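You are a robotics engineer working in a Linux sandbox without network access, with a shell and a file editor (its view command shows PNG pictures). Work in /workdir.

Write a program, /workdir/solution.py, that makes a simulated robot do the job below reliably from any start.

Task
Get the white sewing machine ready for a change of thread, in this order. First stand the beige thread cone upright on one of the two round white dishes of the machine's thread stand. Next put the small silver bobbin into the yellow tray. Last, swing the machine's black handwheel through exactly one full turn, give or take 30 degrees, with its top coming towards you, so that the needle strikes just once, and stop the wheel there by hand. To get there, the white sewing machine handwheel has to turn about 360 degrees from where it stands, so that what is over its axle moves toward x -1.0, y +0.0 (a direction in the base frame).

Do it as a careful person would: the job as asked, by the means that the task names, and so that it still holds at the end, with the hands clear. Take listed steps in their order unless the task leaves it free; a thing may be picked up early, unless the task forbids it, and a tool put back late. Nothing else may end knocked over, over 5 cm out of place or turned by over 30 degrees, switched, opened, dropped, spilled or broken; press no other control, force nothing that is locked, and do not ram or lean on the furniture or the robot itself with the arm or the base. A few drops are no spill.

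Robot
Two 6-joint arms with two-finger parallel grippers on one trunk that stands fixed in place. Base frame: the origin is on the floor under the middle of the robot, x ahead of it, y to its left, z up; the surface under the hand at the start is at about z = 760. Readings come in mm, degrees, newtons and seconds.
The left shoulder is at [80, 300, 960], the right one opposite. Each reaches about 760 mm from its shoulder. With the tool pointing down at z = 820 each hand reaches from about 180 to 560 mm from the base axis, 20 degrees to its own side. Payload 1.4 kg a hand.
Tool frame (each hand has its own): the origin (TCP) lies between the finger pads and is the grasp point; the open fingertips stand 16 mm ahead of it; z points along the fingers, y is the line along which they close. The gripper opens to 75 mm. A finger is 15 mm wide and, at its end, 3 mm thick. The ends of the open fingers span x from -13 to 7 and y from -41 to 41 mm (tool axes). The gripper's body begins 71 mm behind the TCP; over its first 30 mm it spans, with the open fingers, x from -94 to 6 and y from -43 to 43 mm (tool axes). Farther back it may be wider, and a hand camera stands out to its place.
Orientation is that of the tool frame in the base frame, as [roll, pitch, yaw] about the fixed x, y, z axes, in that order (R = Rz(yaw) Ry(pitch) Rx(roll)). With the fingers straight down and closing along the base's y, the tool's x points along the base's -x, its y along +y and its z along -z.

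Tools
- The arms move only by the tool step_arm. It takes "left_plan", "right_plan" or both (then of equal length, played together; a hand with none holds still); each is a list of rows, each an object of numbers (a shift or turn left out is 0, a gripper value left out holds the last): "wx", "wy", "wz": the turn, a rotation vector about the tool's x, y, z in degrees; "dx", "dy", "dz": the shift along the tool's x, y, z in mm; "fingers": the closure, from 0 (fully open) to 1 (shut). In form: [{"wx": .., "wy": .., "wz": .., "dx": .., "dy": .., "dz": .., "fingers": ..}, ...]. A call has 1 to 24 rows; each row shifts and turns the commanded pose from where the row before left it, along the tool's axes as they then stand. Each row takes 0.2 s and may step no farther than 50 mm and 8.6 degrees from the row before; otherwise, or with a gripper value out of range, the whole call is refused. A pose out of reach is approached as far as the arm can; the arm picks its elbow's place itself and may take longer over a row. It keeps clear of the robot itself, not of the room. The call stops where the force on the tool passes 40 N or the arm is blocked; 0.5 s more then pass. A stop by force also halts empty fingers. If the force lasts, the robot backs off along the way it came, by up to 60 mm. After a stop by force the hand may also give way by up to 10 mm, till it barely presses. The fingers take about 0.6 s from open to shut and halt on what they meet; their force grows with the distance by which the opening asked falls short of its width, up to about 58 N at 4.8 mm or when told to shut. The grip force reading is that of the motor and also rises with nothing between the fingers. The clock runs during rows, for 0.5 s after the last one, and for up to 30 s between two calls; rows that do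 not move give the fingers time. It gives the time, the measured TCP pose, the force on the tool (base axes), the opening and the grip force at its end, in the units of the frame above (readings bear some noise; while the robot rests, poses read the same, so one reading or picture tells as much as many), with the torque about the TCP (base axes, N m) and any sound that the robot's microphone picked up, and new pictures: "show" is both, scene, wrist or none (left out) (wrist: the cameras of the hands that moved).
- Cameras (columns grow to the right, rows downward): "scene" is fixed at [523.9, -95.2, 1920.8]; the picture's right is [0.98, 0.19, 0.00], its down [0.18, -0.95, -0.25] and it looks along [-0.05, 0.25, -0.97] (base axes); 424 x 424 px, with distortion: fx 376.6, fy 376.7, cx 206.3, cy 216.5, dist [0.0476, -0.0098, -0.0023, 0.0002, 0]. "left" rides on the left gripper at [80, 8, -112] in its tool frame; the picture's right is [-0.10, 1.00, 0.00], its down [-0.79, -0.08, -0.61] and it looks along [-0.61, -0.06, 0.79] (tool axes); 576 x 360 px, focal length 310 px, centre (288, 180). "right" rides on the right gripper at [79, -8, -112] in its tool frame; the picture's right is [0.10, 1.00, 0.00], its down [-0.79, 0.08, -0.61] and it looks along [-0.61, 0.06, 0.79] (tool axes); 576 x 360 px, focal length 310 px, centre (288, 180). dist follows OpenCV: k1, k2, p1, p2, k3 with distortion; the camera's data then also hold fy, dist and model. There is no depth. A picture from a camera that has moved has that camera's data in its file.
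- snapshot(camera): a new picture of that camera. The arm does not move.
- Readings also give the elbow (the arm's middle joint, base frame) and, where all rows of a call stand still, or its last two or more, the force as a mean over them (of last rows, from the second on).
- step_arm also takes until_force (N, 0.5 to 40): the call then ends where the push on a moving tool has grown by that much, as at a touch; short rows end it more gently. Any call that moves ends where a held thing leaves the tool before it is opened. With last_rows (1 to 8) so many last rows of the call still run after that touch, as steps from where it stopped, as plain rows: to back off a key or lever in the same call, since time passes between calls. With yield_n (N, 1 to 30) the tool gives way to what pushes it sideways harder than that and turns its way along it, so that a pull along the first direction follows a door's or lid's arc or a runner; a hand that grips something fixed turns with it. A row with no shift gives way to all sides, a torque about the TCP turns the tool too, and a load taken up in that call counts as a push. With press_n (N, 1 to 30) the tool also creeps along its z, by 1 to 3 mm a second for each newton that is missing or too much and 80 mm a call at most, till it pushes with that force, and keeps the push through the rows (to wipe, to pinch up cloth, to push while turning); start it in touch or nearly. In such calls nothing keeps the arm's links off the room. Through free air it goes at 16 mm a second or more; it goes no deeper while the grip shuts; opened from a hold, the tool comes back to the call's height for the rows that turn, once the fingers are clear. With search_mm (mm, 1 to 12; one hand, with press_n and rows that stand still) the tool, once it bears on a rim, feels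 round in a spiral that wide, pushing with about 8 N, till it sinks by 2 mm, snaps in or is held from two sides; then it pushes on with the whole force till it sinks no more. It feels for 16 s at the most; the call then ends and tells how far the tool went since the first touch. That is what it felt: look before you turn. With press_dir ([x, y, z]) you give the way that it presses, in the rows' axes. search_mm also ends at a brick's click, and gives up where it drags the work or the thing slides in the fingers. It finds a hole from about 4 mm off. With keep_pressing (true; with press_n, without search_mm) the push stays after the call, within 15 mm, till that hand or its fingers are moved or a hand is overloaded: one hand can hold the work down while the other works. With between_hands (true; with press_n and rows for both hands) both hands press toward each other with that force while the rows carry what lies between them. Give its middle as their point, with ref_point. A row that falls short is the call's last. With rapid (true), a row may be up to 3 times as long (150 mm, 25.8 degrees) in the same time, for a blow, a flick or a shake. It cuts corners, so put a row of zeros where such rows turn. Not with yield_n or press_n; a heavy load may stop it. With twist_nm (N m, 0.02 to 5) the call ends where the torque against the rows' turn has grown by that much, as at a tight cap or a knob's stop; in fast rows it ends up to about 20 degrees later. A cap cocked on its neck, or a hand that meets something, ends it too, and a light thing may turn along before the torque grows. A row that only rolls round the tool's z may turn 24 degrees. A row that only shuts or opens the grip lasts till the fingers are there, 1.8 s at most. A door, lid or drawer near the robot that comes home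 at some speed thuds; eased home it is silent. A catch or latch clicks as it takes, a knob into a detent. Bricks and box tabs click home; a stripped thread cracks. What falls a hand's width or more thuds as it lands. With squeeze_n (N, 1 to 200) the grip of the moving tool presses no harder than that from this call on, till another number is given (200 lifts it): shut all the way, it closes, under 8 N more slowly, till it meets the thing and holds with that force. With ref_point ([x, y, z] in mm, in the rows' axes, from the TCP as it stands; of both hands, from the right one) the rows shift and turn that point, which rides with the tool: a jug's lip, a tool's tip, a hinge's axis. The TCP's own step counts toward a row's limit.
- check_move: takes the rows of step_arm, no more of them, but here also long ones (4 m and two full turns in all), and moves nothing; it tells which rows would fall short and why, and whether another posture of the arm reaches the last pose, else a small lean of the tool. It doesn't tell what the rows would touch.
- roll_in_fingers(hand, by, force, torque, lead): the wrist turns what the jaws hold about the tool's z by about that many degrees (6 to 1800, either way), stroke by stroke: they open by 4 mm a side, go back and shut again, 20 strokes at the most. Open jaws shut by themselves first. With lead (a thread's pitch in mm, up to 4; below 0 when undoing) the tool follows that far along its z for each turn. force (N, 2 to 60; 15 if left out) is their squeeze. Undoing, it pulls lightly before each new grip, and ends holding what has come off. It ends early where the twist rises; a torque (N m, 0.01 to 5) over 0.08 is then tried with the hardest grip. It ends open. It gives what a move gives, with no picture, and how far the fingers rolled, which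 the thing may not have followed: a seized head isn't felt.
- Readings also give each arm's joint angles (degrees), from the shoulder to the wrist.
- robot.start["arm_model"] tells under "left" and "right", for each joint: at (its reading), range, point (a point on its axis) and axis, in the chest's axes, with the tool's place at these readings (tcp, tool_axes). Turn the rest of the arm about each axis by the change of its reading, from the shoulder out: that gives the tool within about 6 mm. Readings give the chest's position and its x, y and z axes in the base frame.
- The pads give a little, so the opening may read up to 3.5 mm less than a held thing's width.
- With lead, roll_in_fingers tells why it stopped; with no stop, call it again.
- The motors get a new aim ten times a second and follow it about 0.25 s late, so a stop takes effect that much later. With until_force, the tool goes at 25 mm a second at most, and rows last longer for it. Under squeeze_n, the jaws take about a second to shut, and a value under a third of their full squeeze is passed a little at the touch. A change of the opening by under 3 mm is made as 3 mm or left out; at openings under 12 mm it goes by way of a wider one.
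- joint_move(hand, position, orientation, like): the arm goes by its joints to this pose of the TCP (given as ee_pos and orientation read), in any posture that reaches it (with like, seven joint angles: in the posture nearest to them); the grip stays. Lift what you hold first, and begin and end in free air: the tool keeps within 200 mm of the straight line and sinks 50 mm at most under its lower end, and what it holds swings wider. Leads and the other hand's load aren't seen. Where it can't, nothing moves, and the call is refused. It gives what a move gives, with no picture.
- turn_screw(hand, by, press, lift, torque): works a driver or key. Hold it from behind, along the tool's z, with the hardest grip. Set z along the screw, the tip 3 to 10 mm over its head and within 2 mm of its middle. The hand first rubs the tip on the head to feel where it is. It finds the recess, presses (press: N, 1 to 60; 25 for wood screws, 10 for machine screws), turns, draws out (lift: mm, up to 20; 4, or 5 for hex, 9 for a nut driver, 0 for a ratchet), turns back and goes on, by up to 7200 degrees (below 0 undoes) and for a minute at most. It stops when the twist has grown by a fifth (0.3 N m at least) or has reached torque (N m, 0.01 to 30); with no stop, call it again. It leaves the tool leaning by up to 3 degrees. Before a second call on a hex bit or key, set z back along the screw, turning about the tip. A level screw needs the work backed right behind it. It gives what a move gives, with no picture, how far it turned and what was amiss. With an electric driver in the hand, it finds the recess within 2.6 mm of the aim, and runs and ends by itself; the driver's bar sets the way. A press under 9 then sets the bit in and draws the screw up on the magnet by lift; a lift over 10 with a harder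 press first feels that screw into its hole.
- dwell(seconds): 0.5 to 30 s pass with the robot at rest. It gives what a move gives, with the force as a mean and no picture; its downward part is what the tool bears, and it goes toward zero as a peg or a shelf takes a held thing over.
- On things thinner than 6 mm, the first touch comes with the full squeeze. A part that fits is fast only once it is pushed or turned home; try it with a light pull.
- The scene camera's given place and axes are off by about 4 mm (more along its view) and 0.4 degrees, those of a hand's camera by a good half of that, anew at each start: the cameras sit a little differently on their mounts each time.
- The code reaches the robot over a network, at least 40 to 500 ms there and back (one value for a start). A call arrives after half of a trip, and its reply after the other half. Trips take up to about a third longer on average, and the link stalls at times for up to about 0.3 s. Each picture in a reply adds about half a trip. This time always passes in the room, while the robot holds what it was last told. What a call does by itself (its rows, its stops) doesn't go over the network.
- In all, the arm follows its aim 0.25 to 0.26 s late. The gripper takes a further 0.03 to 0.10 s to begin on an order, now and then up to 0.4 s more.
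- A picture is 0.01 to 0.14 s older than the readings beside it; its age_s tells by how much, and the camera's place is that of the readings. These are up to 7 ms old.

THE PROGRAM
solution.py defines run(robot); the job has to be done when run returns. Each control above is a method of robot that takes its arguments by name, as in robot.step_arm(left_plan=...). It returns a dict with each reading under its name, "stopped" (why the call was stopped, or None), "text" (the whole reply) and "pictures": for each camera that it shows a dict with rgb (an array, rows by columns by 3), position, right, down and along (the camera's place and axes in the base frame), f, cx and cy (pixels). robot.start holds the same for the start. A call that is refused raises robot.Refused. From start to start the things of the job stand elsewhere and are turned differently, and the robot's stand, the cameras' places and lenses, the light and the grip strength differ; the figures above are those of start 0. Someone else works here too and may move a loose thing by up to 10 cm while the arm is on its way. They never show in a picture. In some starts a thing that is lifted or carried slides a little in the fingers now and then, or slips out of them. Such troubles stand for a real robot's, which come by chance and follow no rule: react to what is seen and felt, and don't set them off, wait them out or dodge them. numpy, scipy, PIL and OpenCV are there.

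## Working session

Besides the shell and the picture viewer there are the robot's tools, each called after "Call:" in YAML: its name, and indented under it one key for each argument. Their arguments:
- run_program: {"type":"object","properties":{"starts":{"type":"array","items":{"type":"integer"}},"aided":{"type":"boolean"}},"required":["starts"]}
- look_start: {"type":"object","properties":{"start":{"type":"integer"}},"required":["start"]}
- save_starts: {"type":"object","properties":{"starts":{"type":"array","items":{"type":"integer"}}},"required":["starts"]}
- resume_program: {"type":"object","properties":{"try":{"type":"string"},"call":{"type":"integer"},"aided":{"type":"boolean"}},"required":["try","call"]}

Start 0 reads:
time: 0.0
left_ee_pos: [393.2, 299.7, 890.3]
left_orientation: [-179.7, -1.1, 179.9]
left_ft_force: [-0.2, 0.0, -0.7]
left_ft_torque: [0.02, 0.0, 0.02]
left_opening: 75.1
left_grasp_force: 0.1
left_joint angles: [-0.1, 26.6, 0.0, 92.5, 62.0, 89.7, -0.2]
left_elbow: [198.2, 300.0, 1195.8]
right_ee_pos: [397.7, -300.7, 884.4]
right_orientation: [-179.8, 0.2, -179.7]
right_ft_force: [0.0, -0.1, -0.3]
right_ft_torque: [-0.02, -0.02, -0.03]
right_opening: 75.1
right_grasp_force: 0.1
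right_joint angles: [0.0, 26.8, 0.0, 93.3, 59.8, 90.2, -0.3]
right_elbow: [198.9, -300.0, 1196.0]
chest position: [-0.0, -0.2, 959.8]
chest axes: [[1.0, 0.0, 0.0], [0.0, 1.0, 0.0], [0.0, 0.0, 1.0]]
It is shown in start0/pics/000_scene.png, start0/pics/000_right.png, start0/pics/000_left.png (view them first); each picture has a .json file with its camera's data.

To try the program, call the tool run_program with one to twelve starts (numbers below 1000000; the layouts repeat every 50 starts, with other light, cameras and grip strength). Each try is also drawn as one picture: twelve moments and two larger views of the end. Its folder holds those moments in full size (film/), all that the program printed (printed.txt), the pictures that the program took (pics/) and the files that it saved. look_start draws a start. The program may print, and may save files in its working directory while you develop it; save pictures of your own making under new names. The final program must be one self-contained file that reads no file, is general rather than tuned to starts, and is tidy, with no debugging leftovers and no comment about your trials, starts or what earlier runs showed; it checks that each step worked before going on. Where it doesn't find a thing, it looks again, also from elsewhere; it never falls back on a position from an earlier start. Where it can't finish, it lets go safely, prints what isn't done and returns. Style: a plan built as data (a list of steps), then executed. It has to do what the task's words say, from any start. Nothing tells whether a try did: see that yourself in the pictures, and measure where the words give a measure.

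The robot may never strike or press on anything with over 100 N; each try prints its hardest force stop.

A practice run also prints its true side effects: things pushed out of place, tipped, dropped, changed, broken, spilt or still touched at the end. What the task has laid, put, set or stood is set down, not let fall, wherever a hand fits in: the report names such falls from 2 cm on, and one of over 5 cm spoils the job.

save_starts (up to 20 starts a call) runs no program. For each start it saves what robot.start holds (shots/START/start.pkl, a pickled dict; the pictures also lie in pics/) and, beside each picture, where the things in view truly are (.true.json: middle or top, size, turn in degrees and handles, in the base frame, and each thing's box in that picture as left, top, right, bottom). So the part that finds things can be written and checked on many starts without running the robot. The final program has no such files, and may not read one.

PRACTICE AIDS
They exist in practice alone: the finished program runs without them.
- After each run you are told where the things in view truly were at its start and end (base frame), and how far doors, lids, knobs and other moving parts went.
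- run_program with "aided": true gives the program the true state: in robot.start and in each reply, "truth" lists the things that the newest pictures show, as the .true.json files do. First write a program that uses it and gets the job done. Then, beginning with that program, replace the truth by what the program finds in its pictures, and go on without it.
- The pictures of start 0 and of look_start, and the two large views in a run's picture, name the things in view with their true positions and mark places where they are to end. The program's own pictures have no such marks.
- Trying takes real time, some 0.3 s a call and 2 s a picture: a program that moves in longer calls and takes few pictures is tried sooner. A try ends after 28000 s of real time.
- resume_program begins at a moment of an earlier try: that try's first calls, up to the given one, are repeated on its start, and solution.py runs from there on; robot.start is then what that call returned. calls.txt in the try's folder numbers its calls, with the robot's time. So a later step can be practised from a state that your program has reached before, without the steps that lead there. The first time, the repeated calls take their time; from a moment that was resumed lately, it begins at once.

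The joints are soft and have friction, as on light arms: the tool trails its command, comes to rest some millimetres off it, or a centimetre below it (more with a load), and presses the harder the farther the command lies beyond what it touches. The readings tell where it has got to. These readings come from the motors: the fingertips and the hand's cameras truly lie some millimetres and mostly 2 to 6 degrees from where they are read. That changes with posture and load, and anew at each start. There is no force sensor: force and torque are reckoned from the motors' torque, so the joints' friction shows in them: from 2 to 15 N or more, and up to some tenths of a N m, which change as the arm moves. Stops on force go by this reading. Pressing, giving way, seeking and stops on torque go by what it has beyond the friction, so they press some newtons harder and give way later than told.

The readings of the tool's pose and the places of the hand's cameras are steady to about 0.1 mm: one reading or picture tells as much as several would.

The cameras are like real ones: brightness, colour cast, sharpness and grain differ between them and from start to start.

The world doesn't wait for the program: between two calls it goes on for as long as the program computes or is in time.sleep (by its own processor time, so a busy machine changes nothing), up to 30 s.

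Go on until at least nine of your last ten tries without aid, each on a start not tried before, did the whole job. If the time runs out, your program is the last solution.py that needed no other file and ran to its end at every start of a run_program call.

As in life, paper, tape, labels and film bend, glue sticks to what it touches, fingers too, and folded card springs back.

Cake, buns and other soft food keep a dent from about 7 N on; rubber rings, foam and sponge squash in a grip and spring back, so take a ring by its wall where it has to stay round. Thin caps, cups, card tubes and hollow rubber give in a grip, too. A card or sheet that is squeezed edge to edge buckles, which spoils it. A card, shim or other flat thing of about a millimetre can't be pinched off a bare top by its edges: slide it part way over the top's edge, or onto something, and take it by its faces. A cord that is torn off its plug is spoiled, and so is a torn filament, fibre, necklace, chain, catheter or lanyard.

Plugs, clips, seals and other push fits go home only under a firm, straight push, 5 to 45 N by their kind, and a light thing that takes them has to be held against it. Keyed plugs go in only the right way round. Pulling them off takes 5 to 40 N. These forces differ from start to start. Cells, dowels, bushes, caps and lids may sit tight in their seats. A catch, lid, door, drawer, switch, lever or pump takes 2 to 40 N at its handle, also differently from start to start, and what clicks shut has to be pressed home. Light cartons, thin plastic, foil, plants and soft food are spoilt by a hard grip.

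```bash
cd /workdir; ls -laR . | head -50; cat start0/pics/*.json; nproc; python3 -c "import cv2, scipy, numpy; print(cv2.__version__, scipy.__version__, numpy.__version__)"; pip list 2>/dev/null
```

```text
.:
total 16
drwxr-xr-x  4 agent agent 4096 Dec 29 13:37 .
drwxr-xr-x 22 root  root  4096 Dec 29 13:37 ..
drwxr-xr-x  2 agent agent 4096 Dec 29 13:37 pics
drwxr-xr-x  3 agent agent 4096 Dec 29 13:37 start0

./pics:
total 8
drwxr-xr-x 2 agent agent 4096 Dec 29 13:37 .
drwxr-xr-x 4 agent agent 4096 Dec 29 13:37 ..

./start0:
total 12
drwxr-xr-x 3 agent agent 4096 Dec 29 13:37 .
drwxr-xr-x 4 agent agent 4096 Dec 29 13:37 ..
drwxr-xr-x 2 agent agent 4096 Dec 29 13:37 pics

./start0/pics:
total 800
drwxr-xr-x 2 agent agent   4096 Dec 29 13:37 .
drwxr-xr-x 3 agent agent   4096 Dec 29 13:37 ..
-rw-r--r-- 1 agent agent    197 Jan  1  1970 000_left.json
-rw-r--r-- 1 agent agent 240933 Jan  1  1970 000_left.png
-rw-r--r-- 1 agent agent    196 Jan  1  1970 000_right.json
-rw-r--r-- 1 agent agent 287956 Jan  1  1970 000_right.png
-rw-r--r-- 1 agent agent    273 Jan  1  1970 000_scene.json
-rw-r--r-- 1 agent agent 264833 Jan  1  1970 000_scene.png
{"position": [315.1, 309.6, 1004.9], "right": [0.1001, 0.9949, -0.008], "down": [0.7976, -0.0754, 0.5985], "along": [0.5949, -0.0663, -0.8011], "f": 309.7, "cx": 288.0, "cy": 180.0, "age_s": 0.038}{"position": [317.8, -308.5, 996.9], "right": [-0.1021, 0.9948, -0.0049], "down": [0.7846, 0.0836, 0.6144], "along": [0.6115, 0.0589, -0.789], "f": 309.7, "cx": 288.0, "cy": 180.0, "age_s": 0.023}{"position": [523.9, -95.2, 1920.8], "right": [0.9827, 0.1853, 0.0], "down": [0.1792, -0.9505, -0.2537], "along": [-0.047, 0.2493, -0.9673], "f": 376.6, "cx": 206.3, "cy": 216.5, "fy": 376.7, "dist": [0.0476, -0.0098, -0.0023, 0.0002, 0], "model": "radial",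 "age_s": 0.027}2
4.12.0 1.16.1 2.3.5
```

View /workdir/start0/pics/000_scene.png

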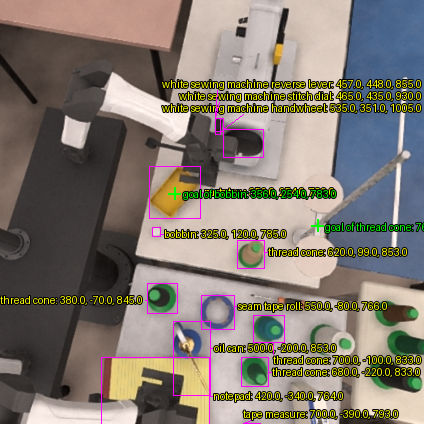

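View /workdir/start0/pics/000_right.png

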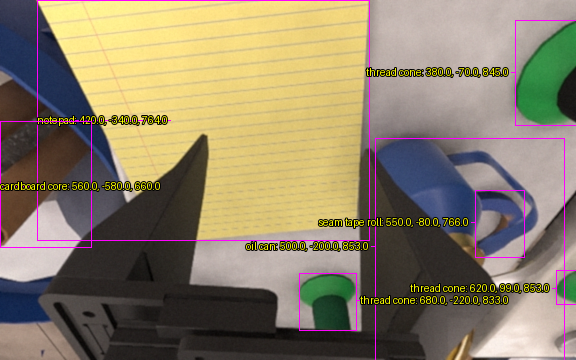

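View /workdir/start0/pics/000_left.png

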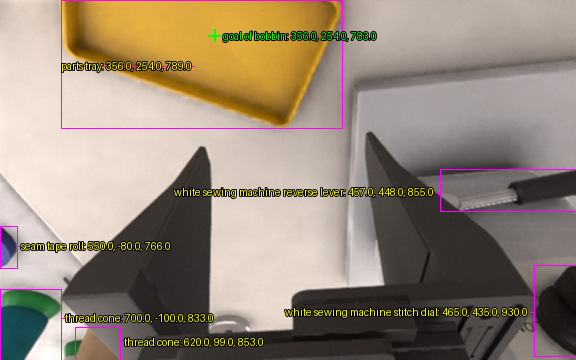

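Call:
save_starts:
  starts: [0,1,2,3,4,5,6,7,8,9,10,11,12,13,14,15,16,17,18,19]

```text
shots/0: start.pkl, pics/000_scene.true.json, pics/000_right.true.json, pics/000_left.true.json
shots/1: start.pkl, pics/000_scene.true.json, pics/000_right.true.json, pics/000_left.true.json
shots/2: start.pkl, pics/000_scene.true.json, pics/000_right.true.json, pics/000_left.true.json
shots/3: start.pkl, pics/000_scene.true.json, pics/000_right.true.json, pics/000_left.true.json
shots/4: start.pkl, pics/000_scene.true.json, pics/000_right.true.json, pics/000_left.true.json
shots/5: start.pkl, pics/000_scene.true.json, pics/000_right.true.json, pics/000_left.true.json
shots/6: start.pkl, pics/000_scene.true.json, pics/000_right.true.json, pics/000_left.true.json
shots/7: start.pkl, pics/000_scene.true.json, pics/000_right.true.json, pics/000_left.true.json
shots/8: start.pkl, pics/000_scene.true.json, pics/000_right.true.json, pics/000_left.true.json
shots/9: start.pkl, pics/000_scene.true.json, pics/000_right.true.json, pics/000_left.true.json
shots/10: start.pkl, pics/000_scene.true.json, pics/000_right.true.json, pics/000_left.true.json
shots/11: start.pkl, pics/000_scene.true.json, pics/000_right.true.json, pics/000_left.true.json
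shots/12: start.pkl, pics/000_scene.true.json, pics/000_right.true.json, pics/000_left.true.json
shots/13: start.pkl, pics/000_scene.true.json, pics/000_right.true.json, pics/000_left.true.json
shots/14: start.pkl, pics/000_scene.true.json, pics/000_right.true.json, pics/000_left.true.json
shots/15: start.pkl, pics/000_scene.true.json, pics/000_right.true.json, pics/000_left.true.json
shots/16: start.pkl, pics/000_scene.true.json, pics/000_right.true.json, pics/000_left.true.json
shots/17: start.pkl, pics/000_scene.true.json, pics/000_right.true.json, pics/000_left.true.json
shots/18: start.pkl, pics/000_scene.true.json, pics/000_right.true.json, pics/000_left.true.json
shots/19: start.pkl, pics/000_scene.true.json, pics/000_right.true.json, pics/000_left.true.json
```

Call:
save_starts:
  starts: [20,21,22,23,24,25,26,27,28,29,30,31,32,33,34,35,36,37,38,39]

```text
shots/20: start.pkl, pics/000_scene.true.json, pics/000_right.true.json, pics/000_left.true.json
shots/21: start.pkl, pics/000_scene.true.json, pics/000_right.true.json, pics/000_left.true.json
shots/22: start.pkl, pics/000_scene.true.json, pics/000_right.true.json, pics/000_left.true.json
shots/23: start.pkl, pics/000_scene.true.json, pics/000_right.true.json, pics/000_left.true.json
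shots/24: start.pkl, pics/000_scene.true.json, pics/000_right.true.json, pics/000_left.true.json
shots/25: start.pkl, pics/000_scene.true.json, pics/000_right.true.json, pics/000_left.true.json
shots/26: start.pkl, pics/000_scene.true.json, pics/000_right.true.json, pics/000_left.true.json
shots/27: start.pkl, pics/000_scene.true.json, pics/000_right.true.json, pics/000_left.true.json
shots/28: start.pkl, pics/000_scene.true.json, pics/000_right.true.json, pics/000_left.true.json
shots/29: start.pkl, pics/000_scene.true.json, pics/000_right.true.json, pics/000_left.true.json
shots/30: start.pkl, pics/000_scene.true.json, pics/000_right.true.json, pics/000_left.true.json
shots/31: start.pkl, pics/000_scene.true.json, pics/000_right.true.json, pics/000_left.true.json
shots/32: start.pkl, pics/000_scene.true.json, pics/000_right.true.json, pics/000_left.true.json
shots/33: start.pkl, pics/000_scene.true.json, pics/000_right.true.json, pics/000_left.true.json
shots/34: start.pkl, pics/000_scene.true.json, pics/000_right.true.json, pics/000_left.true.json
shots/35: start.pkl, pics/000_scene.true.json, pics/000_right.true.json, pics/000_left.true.json
shots/36: start.pkl, pics/000_scene.true.json, pics/000_right.true.json, pics/000_left.true.json
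shots/37: start.pkl, pics/000_scene.true.json, pics/000_right.true.json, pics/000_left.true.json
shots/38: start.pkl, pics/000_scene.true.json, pics/000_right.true.json, pics/000_left.true.json
shots/39: start.pkl, pics/000_scene.true.json, pics/000_right.true.json, pics/000_left.true.json
```

Call:
save_starts:
  starts: [40,41,42,43,44,45,46,47,48,49]

```text
shots/40: start.pkl, pics/000_scene.true.json, pics/000_right.true.json, pics/000_left.true.json
shots/41: start.pkl, pics/000_scene.true.json, pics/000_right.true.json, pics/000_left.true.json
shots/42: start.pkl, pics/000_scene.true.json, pics/000_right.true.json, pics/000_left.true.json
shots/43: start.pkl, pics/000_scene.true.json, pics/000_right.true.json, pics/000_left.true.json
shots/44: start.pkl, pics/000_scene.true.json, pics/000_right.true.json, pics/000_left.true.json
shots/45: start.pkl, pics/000_scene.true.json, pics/000_right.true.json, pics/000_left.true.json
shots/46: start.pkl, pics/000_scene.true.json, pics/000_right.true.json, pics/000_left.true.json
shots/47: start.pkl, pics/000_scene.true.json, pics/000_right.true.json, pics/000_left.true.json
shots/48: start.pkl, pics/000_scene.true.json, pics/000_right.true.json, pics/000_left.true.json
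shots/49: start.pkl, pics/000_scene.true.json, pics/000_right.true.json, pics/000_left.true.json
```

```bash
cd /workdir; ls -R shots/0; cat shots/0/pics/000_scene.true.json; echo; cat shots/0/pics/000_left.true.json; python3 -c "
import pickle
d=pickle.load(open('shots/0/start.pkl','rb'))
for k,v in d.items():
    if k=='pictures':
        for c,p in v.items(): print(c,{a:(b if a!='rgb' else b.shape) for a,b in p.items()})
    else: print(k,repr(v))
"
```

```text
shots/0:
pics
start.pkl

shots/0/pics:
000_left.json
000_left.png
000_left.true.json
000_right.json
000_right.png
000_right.true.json
000_scene.json
000_scene.png
000_scene.true.json
{"time_s": 0.0, "things": [{"name": "thread cone", "centre": [620.0, 99.0, 853.0], "size": [76.0, 72.0, 147.0], "yaw": -20.0, "tilt": 0, "foot_top_z": [780.0, 927.0], "box": [237, 240, 264, 268]}, {"name": "white sewing machine thread stand", "top": [765.0, 180.0, 966.0], "size": [280.0, 110.0], "yaw": -90.0}, {"name": "bobbin", "centre": [325.0, 120.0, 785.0], "size": [26.0, 26.0, 11.0], "yaw": 125.0, "tilt": 0, "foot_top_z": [780.0, 791.0], "box": [152, 227, 160, 236]}, {"name": "finished tray", "top": [356.0, 254.0, 783.0], "size": [140.0, 80.0], "yaw": 63.0}, {"name": "white sewing machine handwheel", "centre": [535.0, 351.0, 1005.0], "handles": [[535.0, 348.0, 1005.0]], "moves": "turns", "axis": [0.0, -1.0, 0.0], "pivot": [535.0, 368.0, 1005.0], "now": -0.0, "shut_open": [0.0, 360.0], "box": [223, 129, 263, 157]}, {"name": "parts tray", "centre": [356.0, 254.0, 789.0], "size": [150.0, 90.0, 18.0], "yaw": 63.0, "tilt": 0, "foot_top_z": [780.0, 798.0], "box": [149, 166, 200, 218]}, {"name": "notepad", "centre": [420.0, -340.0, 764.0], "size": [210.0, 297.0, 8.0], "yaw": 100.0, "tilt": 0, "foot_top_z": [760.0, 768.0], "box": [101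, 357, 209, 436]}, {"name": "white sewing machine stitch dial", "centre": [465.0, 435.0, 930.0], "handles": [[457.0, 435.0, 930.0]], "moves": "turns", "axis": [1.0, 0.0, 0.0], "pivot": [475.0, 435.0, 930.0], "now": 90.0, "shut_open": [0.0, 180.0], "box": [215, 118, 223, 131]}, {"name": "white sewing machine reverse lever", "centre": [457.0, 448.0, 855.0], "handles": [[454.0, 465.0, 855.0]], "moves": "turns", "axis": [-1.0, 0.0, 0.0], "pivot": [465.0, 400.0, 855.0], "now": 0.0, "shut_open": [0.0, 30.0], "box": [215, 118, 220, 134]}, {"name": "oil can", "centre": [500.0, -200.0, 853.0], "size": [186.0, 78.0, 186.0], "yaw": 130.0, "tilt": 0, "foot_top_z": [760.0, 946.0], "handles": [[442.0, -130.0, 820.0]], "box": [173, 321, 210, 395]}, {"name": "thread cone", "centre": [380.0, -70.0, 845.0], "size": [87.0, 83.0, 169.0], "yaw": 177.0, "tilt": 0, "foot_top_z": [760.0, 929.0], "box": [147, 283, 177, 313]}, {"name": "seam tape roll", "centre": [550.0, -80.0, 766.0], "size": [100.0, 100.0, 13.0], "yaw": 90.0, "tilt": 0, "foot_top_z": [760.0, 773.0], "box": [201, 295, 234, 329]}, {"name": "thread cone", "centre": [680.0, -220.0, 833.0], "size": [76.0, 72.0, 147.0], "yaw": -179.0, "tilt": 0, "foot_top_z": [760.0, 907.0], "box": [241, 357, 268, 386]}, {"name": "tape measure", "centre": [700.0, -390.0, 793.0], "size": [72.0, 32.0, 67.0], "yaw": 120.0, "tilt": 1, "foot_top_z": [760.0, 827.0], "box": [243, 423, 260, 436]}, {"name": "thread cone", "centre": [700.0, -100.0, 833.0], "size": [76.0, 72.0, 147.0], "yaw": 27.0, "tilt": 0, "foot_top_z": [760.0, 907.0], "box": [253, 315, 284, 342]}, {"name": "cardboard core", "centre": [560.0, -580.0, 660.0], "size": [48.0, 48.0, 240.0], "yaw": 90.0, "tilt": 0, "foot_top_z": [540.0, 780.0]}]}
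{"time_s": 0.0, "things": [{"name": "thread cone", "centre": [620.0, 99.0, 853.0], "size": [76.0, 72.0, 147.0], "yaw": -20.0, "tilt": 0, "foot_top_z": [780.0, 927.0], "box": [75, 327, 120, 360]}, {"name": "white sewing machine thread stand", "top": [765.0, 180.0, 966.0], "size": [280.0, 110.0], "yaw": -90.0}, {"name": "bobbin", "centre": [325.0, 120.0, 785.0], "size": [26.0, 26.0, 11.0], "yaw": 125.0, "tilt": 0, "foot_top_z": [780.0, 791.0]}, {"name": "finished tray", "top": [356.0, 254.0, 783.0], "size": [140.0, 80.0], "yaw": 63.0}, {"name": "white sewing machine handwheel", "centre": [535.0, 351.0, 1005.0], "handles": [[535.0, 348.0, 1005.0]], "moves": "turns", "axis": [0.0, -1.0, 0.0], "pivot": [535.0, 368.0, 1005.0], "now": -0.0, "shut_open": [0.0, 360.0]}, {"name": "parts tray", "centre": [356.0, 254.0, 789.0], "size": [150.0, 90.0, 18.0], "yaw": 63.0, "tilt": 0, "foot_top_z": [780.0, 798.0], "box": [61, 0, 342, 128]}, {"name": "notepad", "centre": [420.0, -340.0, 764.0], "size": [210.0, 297.0, 8.0], "yaw": 100.0, "tilt": 0, "foot_top_z": [760.0, 768.0]}, {"name": "white sewing machine stitch dial", "centre": [465.0, 435.0, 930.0], "handles": [[457.0, 435.0, 930.0]], "moves": "turns", "axis": [1.0, 0.0, 0.0], "pivot": [475.0, 435.0, 930.0], "now": 90.0, "shut_open": [0.0, 180.0], "box": [534, 265, 576, 356]}, {"name": "white sewing machine reverse lever", "centre": [457.0, 448.0, 855.0], "handles": [[454.0, 465.0, 855.0]], "moves": "turns", "axis": [-1.0, 0.0, 0.0], "pivot": [465.0, 400.0, 855.0], "now": 0.0, "shut_open": [0.0, 30.0], "box": [440, 169, 576, 211]}, {"name": "oil can", "centre": [500.0, -200.0, 853.0], "size": [186.0, 78.0, 186.0], "yaw": 130.0, "tilt": 0, "foot_top_z": [760.0, 946.0], "handles": [[442.0, -130.0, 820.0]]}, {"name": "thread cone", "centre":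 [380.0, -70.0, 845.0], "size": [87.0, 83.0, 169.0], "yaw": 177.0, "tilt": 0, "foot_top_z": [760.0, 929.0]}, {"name": "seam tape roll", "centre": [550.0, -80.0, 766.0], "size": [100.0, 100.0, 13.0], "yaw": 90.0, "tilt": 0, "foot_top_z": [760.0, 773.0], "box": [0, 226, 17, 268]}, {"name": "thread cone", "centre": [680.0, -220.0, 833.0], "size": [76.0, 72.0, 147.0], "yaw": -179.0, "tilt": 0, "foot_top_z": [760.0, 907.0]}, {"name": "tape measure", "centre": [700.0, -390.0, 793.0], "size": [72.0, 32.0, 67.0], "yaw": 120.0, "tilt": 1, "foot_top_z": [760.0, 827.0]}, {"name": "thread cone", "centre": [700.0, -100.0, 833.0], "size": [76.0, 72.0, 147.0], "yaw": 27.0, "tilt": 0, "foot_top_z": [760.0, 907.0], "box": [0, 289, 61, 360]}, {"name": "cardboard core", "centre": [560.0, -580.0, 660.0], "size": [48.0, 48.0, 240.0], "yaw": 90.0, "tilt": 0, "foot_top_z": [540.0, 780.0]}]}stopped None
text 'time: 0.0\nleft_ee_pos: [393.2, 299.7, 890.3]\nleft_orientation: [-179.7, -1.1, 179.9]\nleft_ft_force: [-0.2, 0.0, -0.7]\nleft_ft_torque: [0.02, 0.0, 0.02]\nleft_opening: 75.1\nleft_grasp_force: 0.1\nleft_joint angles: [-0.1, 26.6, 0.0, 92.5, 62.0, 89.7, -0.2]\nleft_elbow: [198.2, 300.0, 1195.8]\nright_ee_pos: [397.7, -300.7, 884.4]\nright_orientation: [-179.8, 0.2, -179.7]\nright_ft_force: [0.0, -0.1, -0.3]\nright_ft_torque: [-0.02, -0.02, -0.03]\nright_opening: 75.1\nright_grasp_force: 0.1\nright_joint angles: [0.0, 26.8, 0.0, 93.3, 59.8, 90.2, -0.3]\nright_elbow: [198.9, -300.0, 1196.0]\nchest position: [-0.0, -0.2, 959.8]\nchest axes: [[1.0, 0.0, 0.0], [0.0, 1.0, 0.0], [0.0, 0.0, 1.0]]'
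time 0.0
left_ee_pos [393.2, 299.7, 890.3]
left_orientation [-179.7, -1.1, 179.9]
left_ft_force [-0.2, 0.0, -0.7]
left_ft_torque [0.02, 0.0, 0.02]
left_opening 75.1
left_grasp_force 0.1
left_joint angles [-0.1, 26.6, 0.0, 92.5, 62.0, 89.7, -0.2]
left_elbow [198.2, 300.0, 1195.8]
right_ee_pos [397.7, -300.7, 884.4]
right_orientation [-179.8, 0.2, -179.7]
right_ft_force [0.0, -0.1, -0.3]
right_ft_torque [-0.02, -0.02, -0.03]
right_opening 75.1
right_grasp_force 0.1
right_joint angles [0.0, 26.8, 0.0, 93.3, 59.8, 90.2, -0.3]
right_elbow [198.9, -300.0, 1196.0]
chest position [-0.0, -0.2, 959.8]
chest axes [[1.0, 0.0, 0.0], [0.0, 1.0, 0.0], [0.0, 0.0, 1.0]]
scene {'position': array([ 523.9,  -95.2, 1920.8]), 'right': array([0.9827, 0.1853, 0.    ]), 'down': array([ 0.1792, -0.9505, -0.2537]), 'along': array([-0.047 ,  0.2493, -0.9673]), 'f': 376.6, 'cx': 206.3, 'cy': 216.5, 'fy': 376.7, 'dist': array([ 0.0476, -0.0098, -0.0023,  0.0002,  0.    ]), 'model': 'radial', 'age_s': 0.027, 'rgb': (424, 424, 3)}
right {'position': array([ 317.8, -308.5,  996.9]), 'right': array([-0.1021,  0.9948, -0.0049]), 'down': array([0.7846, 0.0836, 0.6144]), 'along': array([ 0.6115,  0.0589, -0.789 ]), 'f': 309.7, 'cx': 288.0, 'cy': 180.0, 'age_s': 0.023, 'rgb': (360, 576, 3)}
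left {'position': array([ 315.1,  309.6, 1004.9]), 'right': array([ 0.1001,  0.9949, -0.008 ]), 'down': array([ 0.7976, -0.0754,  0.5985]), 'along': array([ 0.5949, -0.0663, -0.8011]), 'f': 309.7, 'cx': 288.0, 'cy': 180.0, 'age_s': 0.038, 'rgb': (360, 576, 3)}
arm_model {'left': {'at': [-0.09, 26.58, 0.0, 92.46, 62.01, 89.68, -0.2], 'range': [[-148.0, 173.0], [-88.0, 118.0], [0.0, 0.0], [2.0, 175.0], [-88.0, 88.0], [2.0, 178.0], [-118.0, 118.0]], 'point': [[60.0, 300.0, -40.9], [80.0, 300.0, 0.0], [80.0, 300.0, 0.0], [198.1, 300.2, 236.1], [441.5, 300.6, 169.6], [479.6, 300.7, 94.9], [439.5, 300.4, 60.3]], 'axis': [[0.0, 0.0, -1.0], [-0.0016, 1.0, 0.0], [0.0, 0.0, 0.0], [-0.0016, 1.0, 0.0], [-0.0016, 1.0, 0.0], [0.9998, 0.0016, -0.0183], [0.0183, 0.0057, 0.9998]], 'slides': [False, False, False, False, False, False, False], 'tcp': [393.1, 299.8, -69.8], 'tool_axes': [[-0.9998, 0.0019, 0.0183], [0.0018, 1.0, -0.0057], [-0.0183, -0.0057, -0.9998]]}, 'right': {'at': [0.03, 26.79, 0.0, 93.26, 59.78, 90.23, -0.28], 'range': [[-148.0, 173.0], [-88.0, 118.0], [0.0, 0.0], [2.0, 175.0], [-88.0, 88.0], [2.0, 178.0], [-118.0, 118.0]], 'point': [[60.0, -300.0, -40.9], [80.0, -300.0, 0.0], [80.0, -300.0, 0.0], [199.0, -299.9, 235.7], [441.1, -299.8, 164.9], [480.8, -299.8, 91.0], [441.4, -299.9, 55.6]], 'axis': [[0.0, 0.0, 1.0], [-0.0005, 1.0, 0.0], [0.0, 0.0, 0.0], [-0.0005, 1.0, 0.0], [-0.0005, 1.0, 0.0], [-1.0, -0.0005, -0.003], [0.003, -0.0041, -1.0]], 'slides': [False, False, False, False, False, False, False], 'tcp': [397.8, -300.7, -75.5], 'tool_axes': [[-1.0, -0.0054, -0.003], [-0.0053, 1.0, -0.0041], [0.003, -0.0041, -1.0]]}}
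```

```bash
cd /workdir; mkdir -p dev; cat > dev/tab.py <<'E'
import json,pickle,numpy as np
for s in range(50):
    t=json.load(open(f'shots/{s}/pics/000_scene.true.json'))['things']
    d=pickle.load(open(f'shots/{s}/start.pkl','rb'))
    g=lambda n:[x for x in t if x['name']==n]
    c=t[0]; st=g('white sewing machine thread stand'); b=g('bobbin'); tr=g('parts tray'); w=g('white sewing machine handwheel')
    print(s,c['name'][:6],c.get('centre'),c['size'],c.get('yaw'),'| st',[(x['top'],x['yaw']) for x in st],'| b',[x['centre'] for x in b],'| tr',[(x['centre'],x['yaw']) for x in tr],'| w',[(x['centre'],x['axis'],x['now']) for x in w], d['pictures']['scene']['position'], d['left_ee_pos'], d['chest position'])
E
python3 dev/tab.py
python3 - <<'E'
from PIL import Image
for k in range(0,50,12):
    im=Image.new('RGB',(424*4,424*3))
    for i in range(12):
        if k+i<50: im.paste(Image.open(f'/workdir/shots/{k+i}/pics/000_scene.png'),(424*(i%4),424*(i//4)))
    im.save(f'/workdir/dev/m{k}.png')
E
```

```text
0 thread [620.0, 99.0, 853.0] [76.0, 72.0, 147.0] -20.0 | st [([765.0, 180.0, 966.0], -90.0)] | b [[325.0, 120.0, 785.0]] | tr [([356.0, 254.0, 789.0], 63.0)] | w [([535.0, 351.0, 1005.0], [0.0, -1.0, 0.0], -0.0)] [ 523.9  -95.2 1920.8] [393.2, 299.7, 890.3] [-0.0, -0.2, 959.8]
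1 thread [484.0, -125.0, 853.0] [76.0, 72.0, 147.0] 68.0 | st [([715.0, -70.0, 966.0], -90.0)] | b [[336.0, 5.0, 785.0]] | tr [([277.0, 237.0, 789.0], -113.0)] | w [([485.0, 101.0, 1005.0], [0.0, -1.0, 0.0], -0.0)] [ 276.3  -34.5 1936.4] [289.1, 376.9, 892.8] [0.0, 0.0, 960.0]
2 thread [430.0, -60.0, 853.0] [76.0, 72.0, 147.0] -173.0 | st [([715.0, -70.0, 966.0], -90.0)] | b [[335.0, -99.0, 785.0]] | tr [] | w [([485.0, 101.0, 1005.0], [0.0, -1.0, 0.0], -0.0)] [ 305.8   24.6 1936.2] [292.6, 378.0, 884.3] [0.1, -0.1, 960.0]
3 thread [559.0, 17.0, 853.0] [76.0, 72.0, 147.0] 39.0 | st [([765.0, 80.0, 966.0], -90.0)] | b [[373.0, 164.0, 785.0]] | tr [([325.0, 267.0, 789.0], 90.0)] | w [([535.0, 251.0, 1005.0], [0.0, -1.0, 0.0], -0.0)] [ 530.4 -268.6 1888.9] [302.6, 299.7, 889.2] [-0.1, -0.1, 960.0]
4 thread [587.0, -164.0, 853.0] [76.0, 72.0, 147.0] 12.0 | st [([765.0, -120.0, 966.0], -90.0)] | b [[414.0, -47.0, 785.0]] | tr [([329.0, 151.0, 789.0], -78.0)] | w [([535.0, 51.0, 1005.0], [0.0, -1.0, 0.0], -0.0)] [  62.9   95.5 2237.2] [302.9, 300.3, 892.4] [-0.1, 0.3, 960.1]
5 thread [574.0, -66.0, 853.0] [76.0, 72.0, 147.0] 26.0 | st [([715.0, -70.0, 966.0], -90.0)] | b [[425.0, 9.0, 785.0]] | tr [([265.0, 192.0, 789.0], -91.0)] | w [([485.0, 101.0, 1005.0], [0.0, -1.0, 0.0], -0.0)] [ 363.7  152.  1939.8] [290.8, 376.5, 891.3] [0.1, -0.1, 960.1]
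6 thread [498.0, -106.0, 853.0] [76.0, 72.0, 147.0] -73.0 | st [([765.0, -220.0, 966.0], -90.0)] | b [[353.0, -250.0, 785.0]] | tr [([335.0, 92.0, 789.0], -80.0)] | w [([535.0, -49.0, 1005.0], [0.0, -1.0, 0.0], -0.0)] [ 298.6 -181.6 1965.2] [306.1, 300.5, 885.3] [0.0, 0.0, 960.0]
7 thread [559.0, -127.0, 853.0] [76.0, 72.0, 147.0] 92.0 | st [([715.0, -70.0, 966.0], -90.0)] | b [[321.0, -71.0, 785.0]] | tr [([277.0, 146.0, 789.0], -89.0)] | w [([485.0, 101.0, 1005.0], [0.0, -1.0, 0.0], -0.0)] [ 291.4 -166.6 1916.7] [291.6, 376.7, 884.1] [-0.1, -0.1, 960.0]
8 thread [636.0, -85.0, 853.0] [76.0, 72.0, 147.0] -117.0 | st [([739.0, -343.0, 966.0], -135.0)] | b [[542.0, -103.0, 785.0]] | tr [([630.0, 168.0, 789.0], -152.0)] | w [([697.0, -60.0, 1005.0], [-0.71, -0.71, 0.0], -0.0)] [ 387.4  204.7 1875.4] [392.8, 300.8, 892.3] [-0.2, -0.1, 960.0]
9 thread [595.0, 8.0, 853.0] [76.0, 72.0, 147.0] 39.0 | st [([765.0, -120.0, 966.0], -90.0)] | b [[333.0, -103.0, 785.0]] | tr [([331.0, 97.0, 789.0], -69.0)] | w [([535.0, 51.0, 1005.0], [0.0, -1.0, 0.0], -0.0)] [ 281.3   29.3 1935. ] [305.7, 300.2, 884.3] [0.2, 0.0, 959.9]
10 thread [615.0, -115.0, 853.0] [76.0, 72.0, 147.0] 38.0 | st [([765.0, -120.0, 966.0], -90.0)] | b [[411.0, -34.0, 785.0]] | tr [([330.0, 55.0, 789.0], -88.0)] | w [([535.0, 51.0, 1005.0], [0.0, -1.0, 0.0], -0.0)] [ 232.7  -46.2 1924.1] [306.9, 298.6, 884.3] [0.0, -0.1, 960.0]
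11 thread [562.0, -196.0, 853.0] [76.0, 72.0, 147.0] -153.0 | st [([765.0, -120.0, 966.0], -90.0)] | b [[431.0, -83.0, 785.0]] | tr [([329.0, 68.0, 789.0], -77.0)] | w [([535.0, 51.0, 1005.0], [0.0, -1.0, 0.0], -0.0)] [  70.5 -139.5 2235.1] [302.4, 298.3, 890.9] [-0.0, 0.0, 960.1]
12 thread [455.0, 7.0, 853.0] [76.0, 72.0, 147.0] -163.0 | st [([715.0, -70.0, 966.0], -90.0)] | b [[299.0, -60.0, 785.0]] | tr [([281.0, 226.0, 789.0], 114.0)] | w [([485.0, 101.0, 1005.0], [0.0, -1.0, 0.0], -0.0)] [ 265.4  -93.6 1924. ] [292.9, 378.3, 884.6] [0.2, 0.0, 960.1]
13 thread [593.0, -137.0, 853.0] [76.0, 72.0, 147.0] -176.0 | st [([715.0, -120.0, 966.0], -90.0)] | b [[315.0, -181.0, 785.0]] | tr [([300.0, 136.0, 789.0], 97.0)] | w [([485.0, 51.0, 1005.0], [0.0, -1.0, 0.0], -0.0)] [ 386.6  261.8 1940.5] [292.8, 378.0, 885.8] [0.1, 0.1, 960.0]
14 thread [477.0, -87.0, 853.0] [76.0, 72.0, 147.0] 73.0 | st [([715.0, -70.0, 966.0], -90.0)] | b [[359.0, -59.0, 785.0]] | tr [([258.0, 112.0, 789.0], -90.0)] | w [([485.0, 101.0, 1005.0], [0.0, -1.0, 0.0], -0.0)] [ 131.1   -7.7 1915.4] [294.6, 378.7, 884.6] [-0.1, 0.0, 959.9]
15 thread [437.0, -217.0, 853.0] [76.0, 72.0, 147.0] 150.0 | st [([715.0, -270.0, 966.0], -90.0)] | b [[341.0, -212.0, 785.0]] | tr [([281.0, -65.0, 789.0], -115.0)] | w [([485.0, -99.0, 1005.0], [0.0, -1.0, 0.0], -0.0)] [  59.7 -135.9 1960.4] [292.4, 375.8, 886.3] [-0.0, -0.0, 960.1]
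16 thread [542.0, 197.0, 853.0] [76.0, 72.0, 147.0] -10.0 | st [([765.0, 180.0, 966.0], -90.0)] | b [[290.0, 135.0, 785.0]] | tr [([330.0, 467.0, 789.0], 109.0)] | w [([535.0, 351.0, 1005.0], [0.0, -1.0, 0.0], -0.0)] [ 598.8  358.1 1977.9] [397.6, 300.5, 885.3] [0.1, 0.1, 959.9]
17 thread [618.0, 9.0, 853.0] [76.0, 72.0, 147.0] 139.0 | st [([765.0, -120.0, 966.0], -90.0)] | b [[357.0, -157.0, 785.0]] | tr [([353.0, 72.0, 789.0], 88.0)] | w [([535.0, 51.0, 1005.0], [0.0, -1.0, 0.0], -0.0)] [  88.  -190.  2219.8] [307.0, 301.9, 884.3] [-0.0, -0.0, 960.0]
18 thread [548.0, -143.0, 853.0] [76.0, 72.0, 147.0] 108.0 | st [([715.0, -70.0, 966.0], -90.0)] | b [[268.0, -102.0, 785.0]] | tr [([290.0, 130.0, 789.0], 90.0)] | w [([485.0, 101.0, 1005.0], [0.0, -1.0, 0.0], -0.0)] [ 190.3 -139.8 1908.3] [293.2, 378.4, 885.4] [0.0, -0.1, 960.0]
19 thread [531.0, -115.0, 853.0] [76.0, 72.0, 147.0] 61.0 | st [([765.0, -120.0, 966.0], -90.0)] | b [[374.0, -102.0, 785.0]] | tr [([340.0, 80.0, 789.0], 90.0)] | w [([535.0, 51.0, 1005.0], [0.0, -1.0, 0.0], -0.0)] [ 454.   281.3 1900.4] [306.8, 299.9, 884.9] [-0.1, -0.1, 959.9]
20 thread [599.0, -98.0, 853.0] [76.0, 72.0, 147.0] -155.0 | st [([715.0, -70.0, 966.0], -90.0)] | b [[264.0, 8.0, 785.0]] | tr [([283.0, 175.0, 789.0], 65.0)] | w [([485.0, 101.0, 1005.0], [0.0, -1.0, 0.0], -0.0)] [1028.9 -437.8 1482.4] [291.9, 378.2, 884.3] [0.1, 0.0, 960.0]
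21 thread [491.0, 63.0, 853.0] [76.0, 72.0, 147.0] -105.0 | st [([715.0, -70.0, 966.0], -90.0)] | b [[341.0, -25.0, 785.0]] | tr [([279.0, 92.0, 789.0], -102.0)] | w [([485.0, 101.0, 1005.0], [0.0, -1.0, 0.0], -0.0)] [ 164.3  247.4 1891.2] [292.2, 378.1, 886.7] [0.1, 0.0, 959.8]
22 thread [562.0, 156.0, 853.0] [76.0, 72.0, 147.0] 107.0 | st [([765.0, 180.0, 966.0], -90.0)] | b [[377.0, 136.0, 785.0]] | tr [([330.0, 457.0, 789.0], -83.0)] | w [([535.0, 351.0, 1005.0], [0.0, -1.0, 0.0], -0.0)] [1140.8 -410.4 1503.7] [397.2, 297.9, 883.4] [-0.1, -0.2, 960.0]
23 thread [563.0, -167.0, 853.0] [76.0, 72.0, 147.0] -10.0 | st [([715.0, -70.0, 966.0], -90.0)] | b [[342.0, -67.0, 785.0]] | tr [([289.0, 49.0, 789.0], -75.0)] | w [([485.0, 101.0, 1005.0], [0.0, -1.0, 0.0], -0.0)] [ 628.7  314.5 1867.3] [292.3, 377.7, 884.5] [0.1, -0.0, 960.0]
24 thread [593.0, 286.0, 853.0] [76.0, 72.0, 147.0] -20.0 | st [([765.0, 180.0, 966.0], -90.0)] | b [[367.0, 158.0, 785.0]] | tr [([349.0, 364.0, 789.0], -76.0)] | w [([535.0, 351.0, 1005.0], [0.0, -1.0, 0.0], -0.0)] [ 518.1 -223.9 1930.8] [396.5, 300.8, 884.6] [0.1, -0.0, 960.1]
25 thread [644.0, 57.0, 853.0] [76.0, 72.0, 147.0] -119.0 | st [([765.0, 80.0, 966.0], -90.0)] | b [[423.0, 80.0, 785.0]] | tr [([328.0, 281.0, 789.0], 72.0)] | w [([535.0, 251.0, 1005.0], [0.0, -1.0, 0.0], -0.0)] [ 375.6 -271.9 1896.6] [305.0, 298.6, 886.8] [0.1, -0.0, 959.9]
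26 thread [473.0, -34.0, 853.0] [76.0, 72.0, 147.0] -179.0 | st [([715.0, -70.0, 966.0], -90.0)] | b [[238.0, -31.0, 785.0]] | tr [([277.0, 137.0, 789.0], 111.0)] | w [([485.0, 101.0, 1005.0], [0.0, -1.0, 0.0], -0.0)] [ 141.3 -110.5 1918.1] [294.8, 376.2, 884.2] [0.1, -0.0, 960.0]
27 thread [602.0, -213.0, 853.0] [76.0, 72.0, 147.0] 93.0 | st [([765.0, -220.0, 966.0], -90.0)] | b [[447.0, -170.0, 785.0]] | tr [([340.0, -20.0, 789.0], 90.0)] | w [([535.0, -49.0, 1005.0], [0.0, -1.0, 0.0], -0.0)] [ 613.2  -33.8 1974.8] [307.4, 297.6, 885.7] [0.1, -0.1, 960.1]
28 thread [625.0, -224.0, 853.0] [76.0, 72.0, 147.0] 20.0 | st [([765.0, -120.0, 966.0], -90.0)] | b [[431.0, -136.0, 785.0]] | tr [([342.0, 198.0, 789.0], 92.0)] | w [([535.0, 51.0, 1005.0], [0.0, -1.0, 0.0], -0.0)] [ 305.6 -129.2 1920.5] [306.4, 301.5, 884.4] [-0.1, 0.1, 960.1]
29 thread [567.0, 55.0, 853.0] [76.0, 72.0, 147.0] 61.0 | st [([715.0, -70.0, 966.0], -90.0)] | b [[401.0, -65.0, 785.0]] | tr [([292.0, 120.0, 789.0], -82.0)] | w [([485.0, 101.0, 1005.0], [0.0, -1.0, 0.0], -0.0)] [ 386.3  141.3 1934.1] [293.4, 374.9, 886.7] [0.1, -0.1, 960.0]
30 thread [527.0, -134.0, 853.0] [76.0, 72.0, 147.0] 144.0 | st [([715.0, -70.0, 966.0], -90.0)] | b [[331.0, -100.0, 785.0]] | tr [] | w [([485.0, 101.0, 1005.0], [0.0, -1.0, 0.0], -0.0)] [  64.1  126.  1877.6] [289.5, 376.6, 890.9] [-0.1, 0.1, 960.0]
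31 thread [566.0, -251.0, 853.0] [76.0, 72.0, 147.0] -92.0 | st [([739.0, -343.0, 966.0], -135.0)] | b [[460.0, -114.0, 785.0]] | tr [([581.0, 112.0, 789.0], -131.0)] | w [([697.0, -60.0, 1005.0], [-0.71, -0.71, 0.0], -0.0)] [ 379.2 -379.2 1875.3] [397.7, 299.3, 886.0] [0.1, 0.2, 960.2]
32 thread [577.0, -4.0, 853.0] [76.0, 72.0, 147.0] -13.0 | st [([715.0, -70.0, 966.0], -90.0)] | b [[338.0, 10.0, 785.0]] | tr [([284.0, 161.0, 789.0], 97.0)] | w [([485.0, 101.0, 1005.0], [0.0, -1.0, 0.0], -0.0)] [ 330.5   29.6 1940.4] [293.4, 378.6, 885.2] [-0.1, -0.1, 960.0]
33 thread [561.0, -31.0, 853.0] [76.0, 72.0, 147.0] -68.0 | st [([765.0, -120.0, 966.0], -90.0)] | b [[399.0, -155.0, 785.0]] | tr [] | w [([535.0, 51.0, 1005.0], [0.0, -1.0, 0.0], -0.0)] [8.9800e+01 5.0000e-01 1.8706e+03] [307.4, 301.4, 884.6] [-0.0, -0.0, 960.2]
34 thread [554.0, 62.0, 853.0] [76.0, 72.0, 147.0] 118.0 | st [([715.0, -70.0, 966.0], -90.0)] | b [[377.0, -36.0, 785.0]] | tr [([270.0, 210.0, 789.0], -75.0)] | w [([485.0, 101.0, 1005.0], [0.0, -1.0, 0.0], -0.0)] [ 126.  -103.1 1896.7] [292.2, 376.1, 884.3] [-0.1, -0.0, 959.9]
35 thread [523.0, -84.0, 853.0] [76.0, 72.0, 147.0] 13.0 | st [([765.0, -120.0, 966.0], -90.0)] | b [[312.0, 1.0, 785.0]] | tr [([315.0, 196.0, 789.0], -97.0)] | w [([535.0, 51.0, 1005.0], [0.0, -1.0, 0.0], -0.0)] [ 329.5   84.4 1950.3] [307.1, 299.9, 884.5] [-0.0, 0.0, 960.1]
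36 thread [539.0, -15.0, 853.0] [76.0, 72.0, 147.0] -159.0 | st [([715.0, -70.0, 966.0], -90.0)] | b [[343.0, -61.0, 785.0]] | tr [] | w [([485.0, 101.0, 1005.0], [0.0, -1.0, 0.0], -0.0)] [ 157.7 -107.  1899.8] [291.8, 378.3, 886.1] [0.1, 0.1, 960.1]
37 thread [640.0, -125.0, 853.0] [76.0, 72.0, 147.0] -158.0 | st [([765.0, -120.0, 966.0], -90.0)] | b [[296.0, -66.0, 785.0]] | tr [([325.0, 107.0, 789.0], 105.0)] | w [([535.0, 51.0, 1005.0], [0.0, -1.0, 0.0], -0.0)] [ 340.1   52.5 1960.9] [306.2, 299.8, 884.6] [-0.1, -0.0, 959.9]
38 thread [654.0, -227.0, 853.0] [76.0, 72.0, 147.0] -39.0 | st [([739.0, -343.0, 966.0], -135.0)] | b [[549.0, -125.0, 785.0]] | tr [([519.0, 6.0, 789.0], 44.0)] | w [([697.0, -60.0, 1005.0], [-0.71, -0.71, 0.0], -0.0)] [ 244.2 -107.6 1910.5] [397.0, 297.2, 886.0] [0.1, 0.0, 960.1]
39 thread [513.0, -148.0, 853.0] [76.0, 72.0, 147.0] 135.0 | st [([715.0, -70.0, 966.0], -90.0)] | b [[242.0, -76.0, 785.0]] | tr [([276.0, 174.0, 789.0], 84.0)] | w [([485.0, 101.0, 1005.0], [0.0, -1.0, 0.0], -0.0)] [ 671.6 -716.5 1476. ] [288.8, 375.6, 886.2] [0.1, 0.0, 959.9]
40 thread [492.0, -194.0, 853.0] [76.0, 72.0, 147.0] 97.0 | st [([765.0, -220.0, 966.0], -90.0)] | b [[366.0, -245.0, 785.0]] | tr [([336.0, 5.0, 789.0], -84.0)] | w [([535.0, -49.0, 1005.0], [0.0, -1.0, 0.0], -0.0)] [ 273.8  293.8 1914.7] [308.1, 302.8, 885.0] [0.1, 0.1, 960.0]
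41 thread [552.0, 174.0, 853.0] [76.0, 72.0, 147.0] -117.0 | st [([765.0, 80.0, 966.0], -90.0)] | b [[326.0, 7.0, 785.0]] | tr [([377.0, 186.0, 789.0], 12.0)] | w [([535.0, 251.0, 1005.0], [0.0, -1.0, 0.0], -0.0)] [ 324.  -303.5 1844.1] [303.5, 300.2, 885.3] [0.0, 0.0, 960.2]
42 thread [568.0, 187.0, 853.0] [76.0, 72.0, 147.0] 109.0 | st [([765.0, 80.0, 966.0], -90.0)] | b [[380.0, 166.0, 785.0]] | tr [([327.0, 414.0, 789.0], 79.0)] | w [([535.0, 251.0, 1005.0], [0.0, -1.0, 0.0], -0.0)] [ 236.6  373.1 1932. ] [305.2, 302.2, 886.8] [-0.2, -0.1, 960.0]
43 thread [525.0, -123.0, 853.0] [76.0, 72.0, 147.0] 176.0 | st [([765.0, -120.0, 966.0], -90.0)] | b [[393.0, -113.0, 785.0]] | tr [([318.0, 96.0, 789.0], 101.0)] | w [([535.0, 51.0, 1005.0], [0.0, -1.0, 0.0], -0.0)] [ 288.4  326.8 1882.5] [307.8, 299.9, 884.8] [-0.0, 0.0, 960.0]
44 thread [514.0, -19.0, 853.0] [76.0, 72.0, 147.0] 66.0 | st [([715.0, -70.0, 966.0], -90.0)] | b [[263.0, 6.0, 785.0]] | tr [([276.0, 130.0, 789.0], 86.0)] | w [([485.0, 101.0, 1005.0], [0.0, -1.0, 0.0], -0.0)] [ 468.2  -63.3 1942.8] [292.9, 378.6, 884.5] [0.1, -0.1, 959.9]
45 thread [721.0, -180.0, 853.0] [76.0, 72.0, 147.0] -177.0 | st [([739.0, -343.0, 966.0], -135.0)] | b [[494.0, -43.0, 785.0]] | tr [([653.0, 175.0, 789.0], 64.0)] | w [([697.0, -60.0, 1005.0], [-0.71, -0.71, 0.0], -0.0)] [ 431.5 -235.2 1909.1] [397.3, 300.3, 886.0] [-0.3, 0.0, 959.9]
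46 thread [548.0, -38.0, 853.0] [76.0, 72.0, 147.0] 156.0 | st [([715.0, -70.0, 966.0], -90.0)] | b [[338.0, 20.0, 785.0]] | tr [([266.0, 139.0, 789.0], -100.0)] | w [([485.0, 101.0, 1005.0], [0.0, -1.0, 0.0], -0.0)] [ 476.3  273.2 1917.3] [291.8, 377.6, 884.9] [0.1, -0.2, 960.0]
47 thread [542.0, -201.0, 853.0] [76.0, 72.0, 147.0] -45.0 | st [([765.0, -120.0, 966.0], -90.0)] | b [[429.0, -8.0, 785.0]] | tr [([316.0, 77.0, 789.0], -95.0)] | w [([535.0, 51.0, 1005.0], [0.0, -1.0, 0.0], -0.0)] [ 404.4  101.1 1950.8] [307.9, 302.5, 884.2] [-0.2, -0.0, 960.0]
48 thread [538.0, -69.0, 853.0] [76.0, 72.0, 147.0] 83.0 | st [([715.0, -70.0, 966.0], -90.0)] | b [[328.0, -98.0, 785.0]] | tr [([338.0, 26.0, 789.0], -168.0)] | w [([485.0, 101.0, 1005.0], [0.0, -1.0, 0.0], -0.0)] [ 518.3  235.6 1897.2] [293.4, 378.4, 884.6] [0.0, 0.0, 960.0]
49 thread [507.0, -545.0, 853.0] [76.0, 72.0, 147.0] -69.0 | st [([380.0, -765.0, 966.0], -180.0)] | b [[413.0, -394.0, 785.0]] | tr [] | w [([551.0, -535.0, 1005.0], [-1.0, 0.0, 0.0], -0.0)] [ 666.9  -27.8 2020.8] [398.7, 299.4, 884.7] [0.3, 0.1, 960.0]
```

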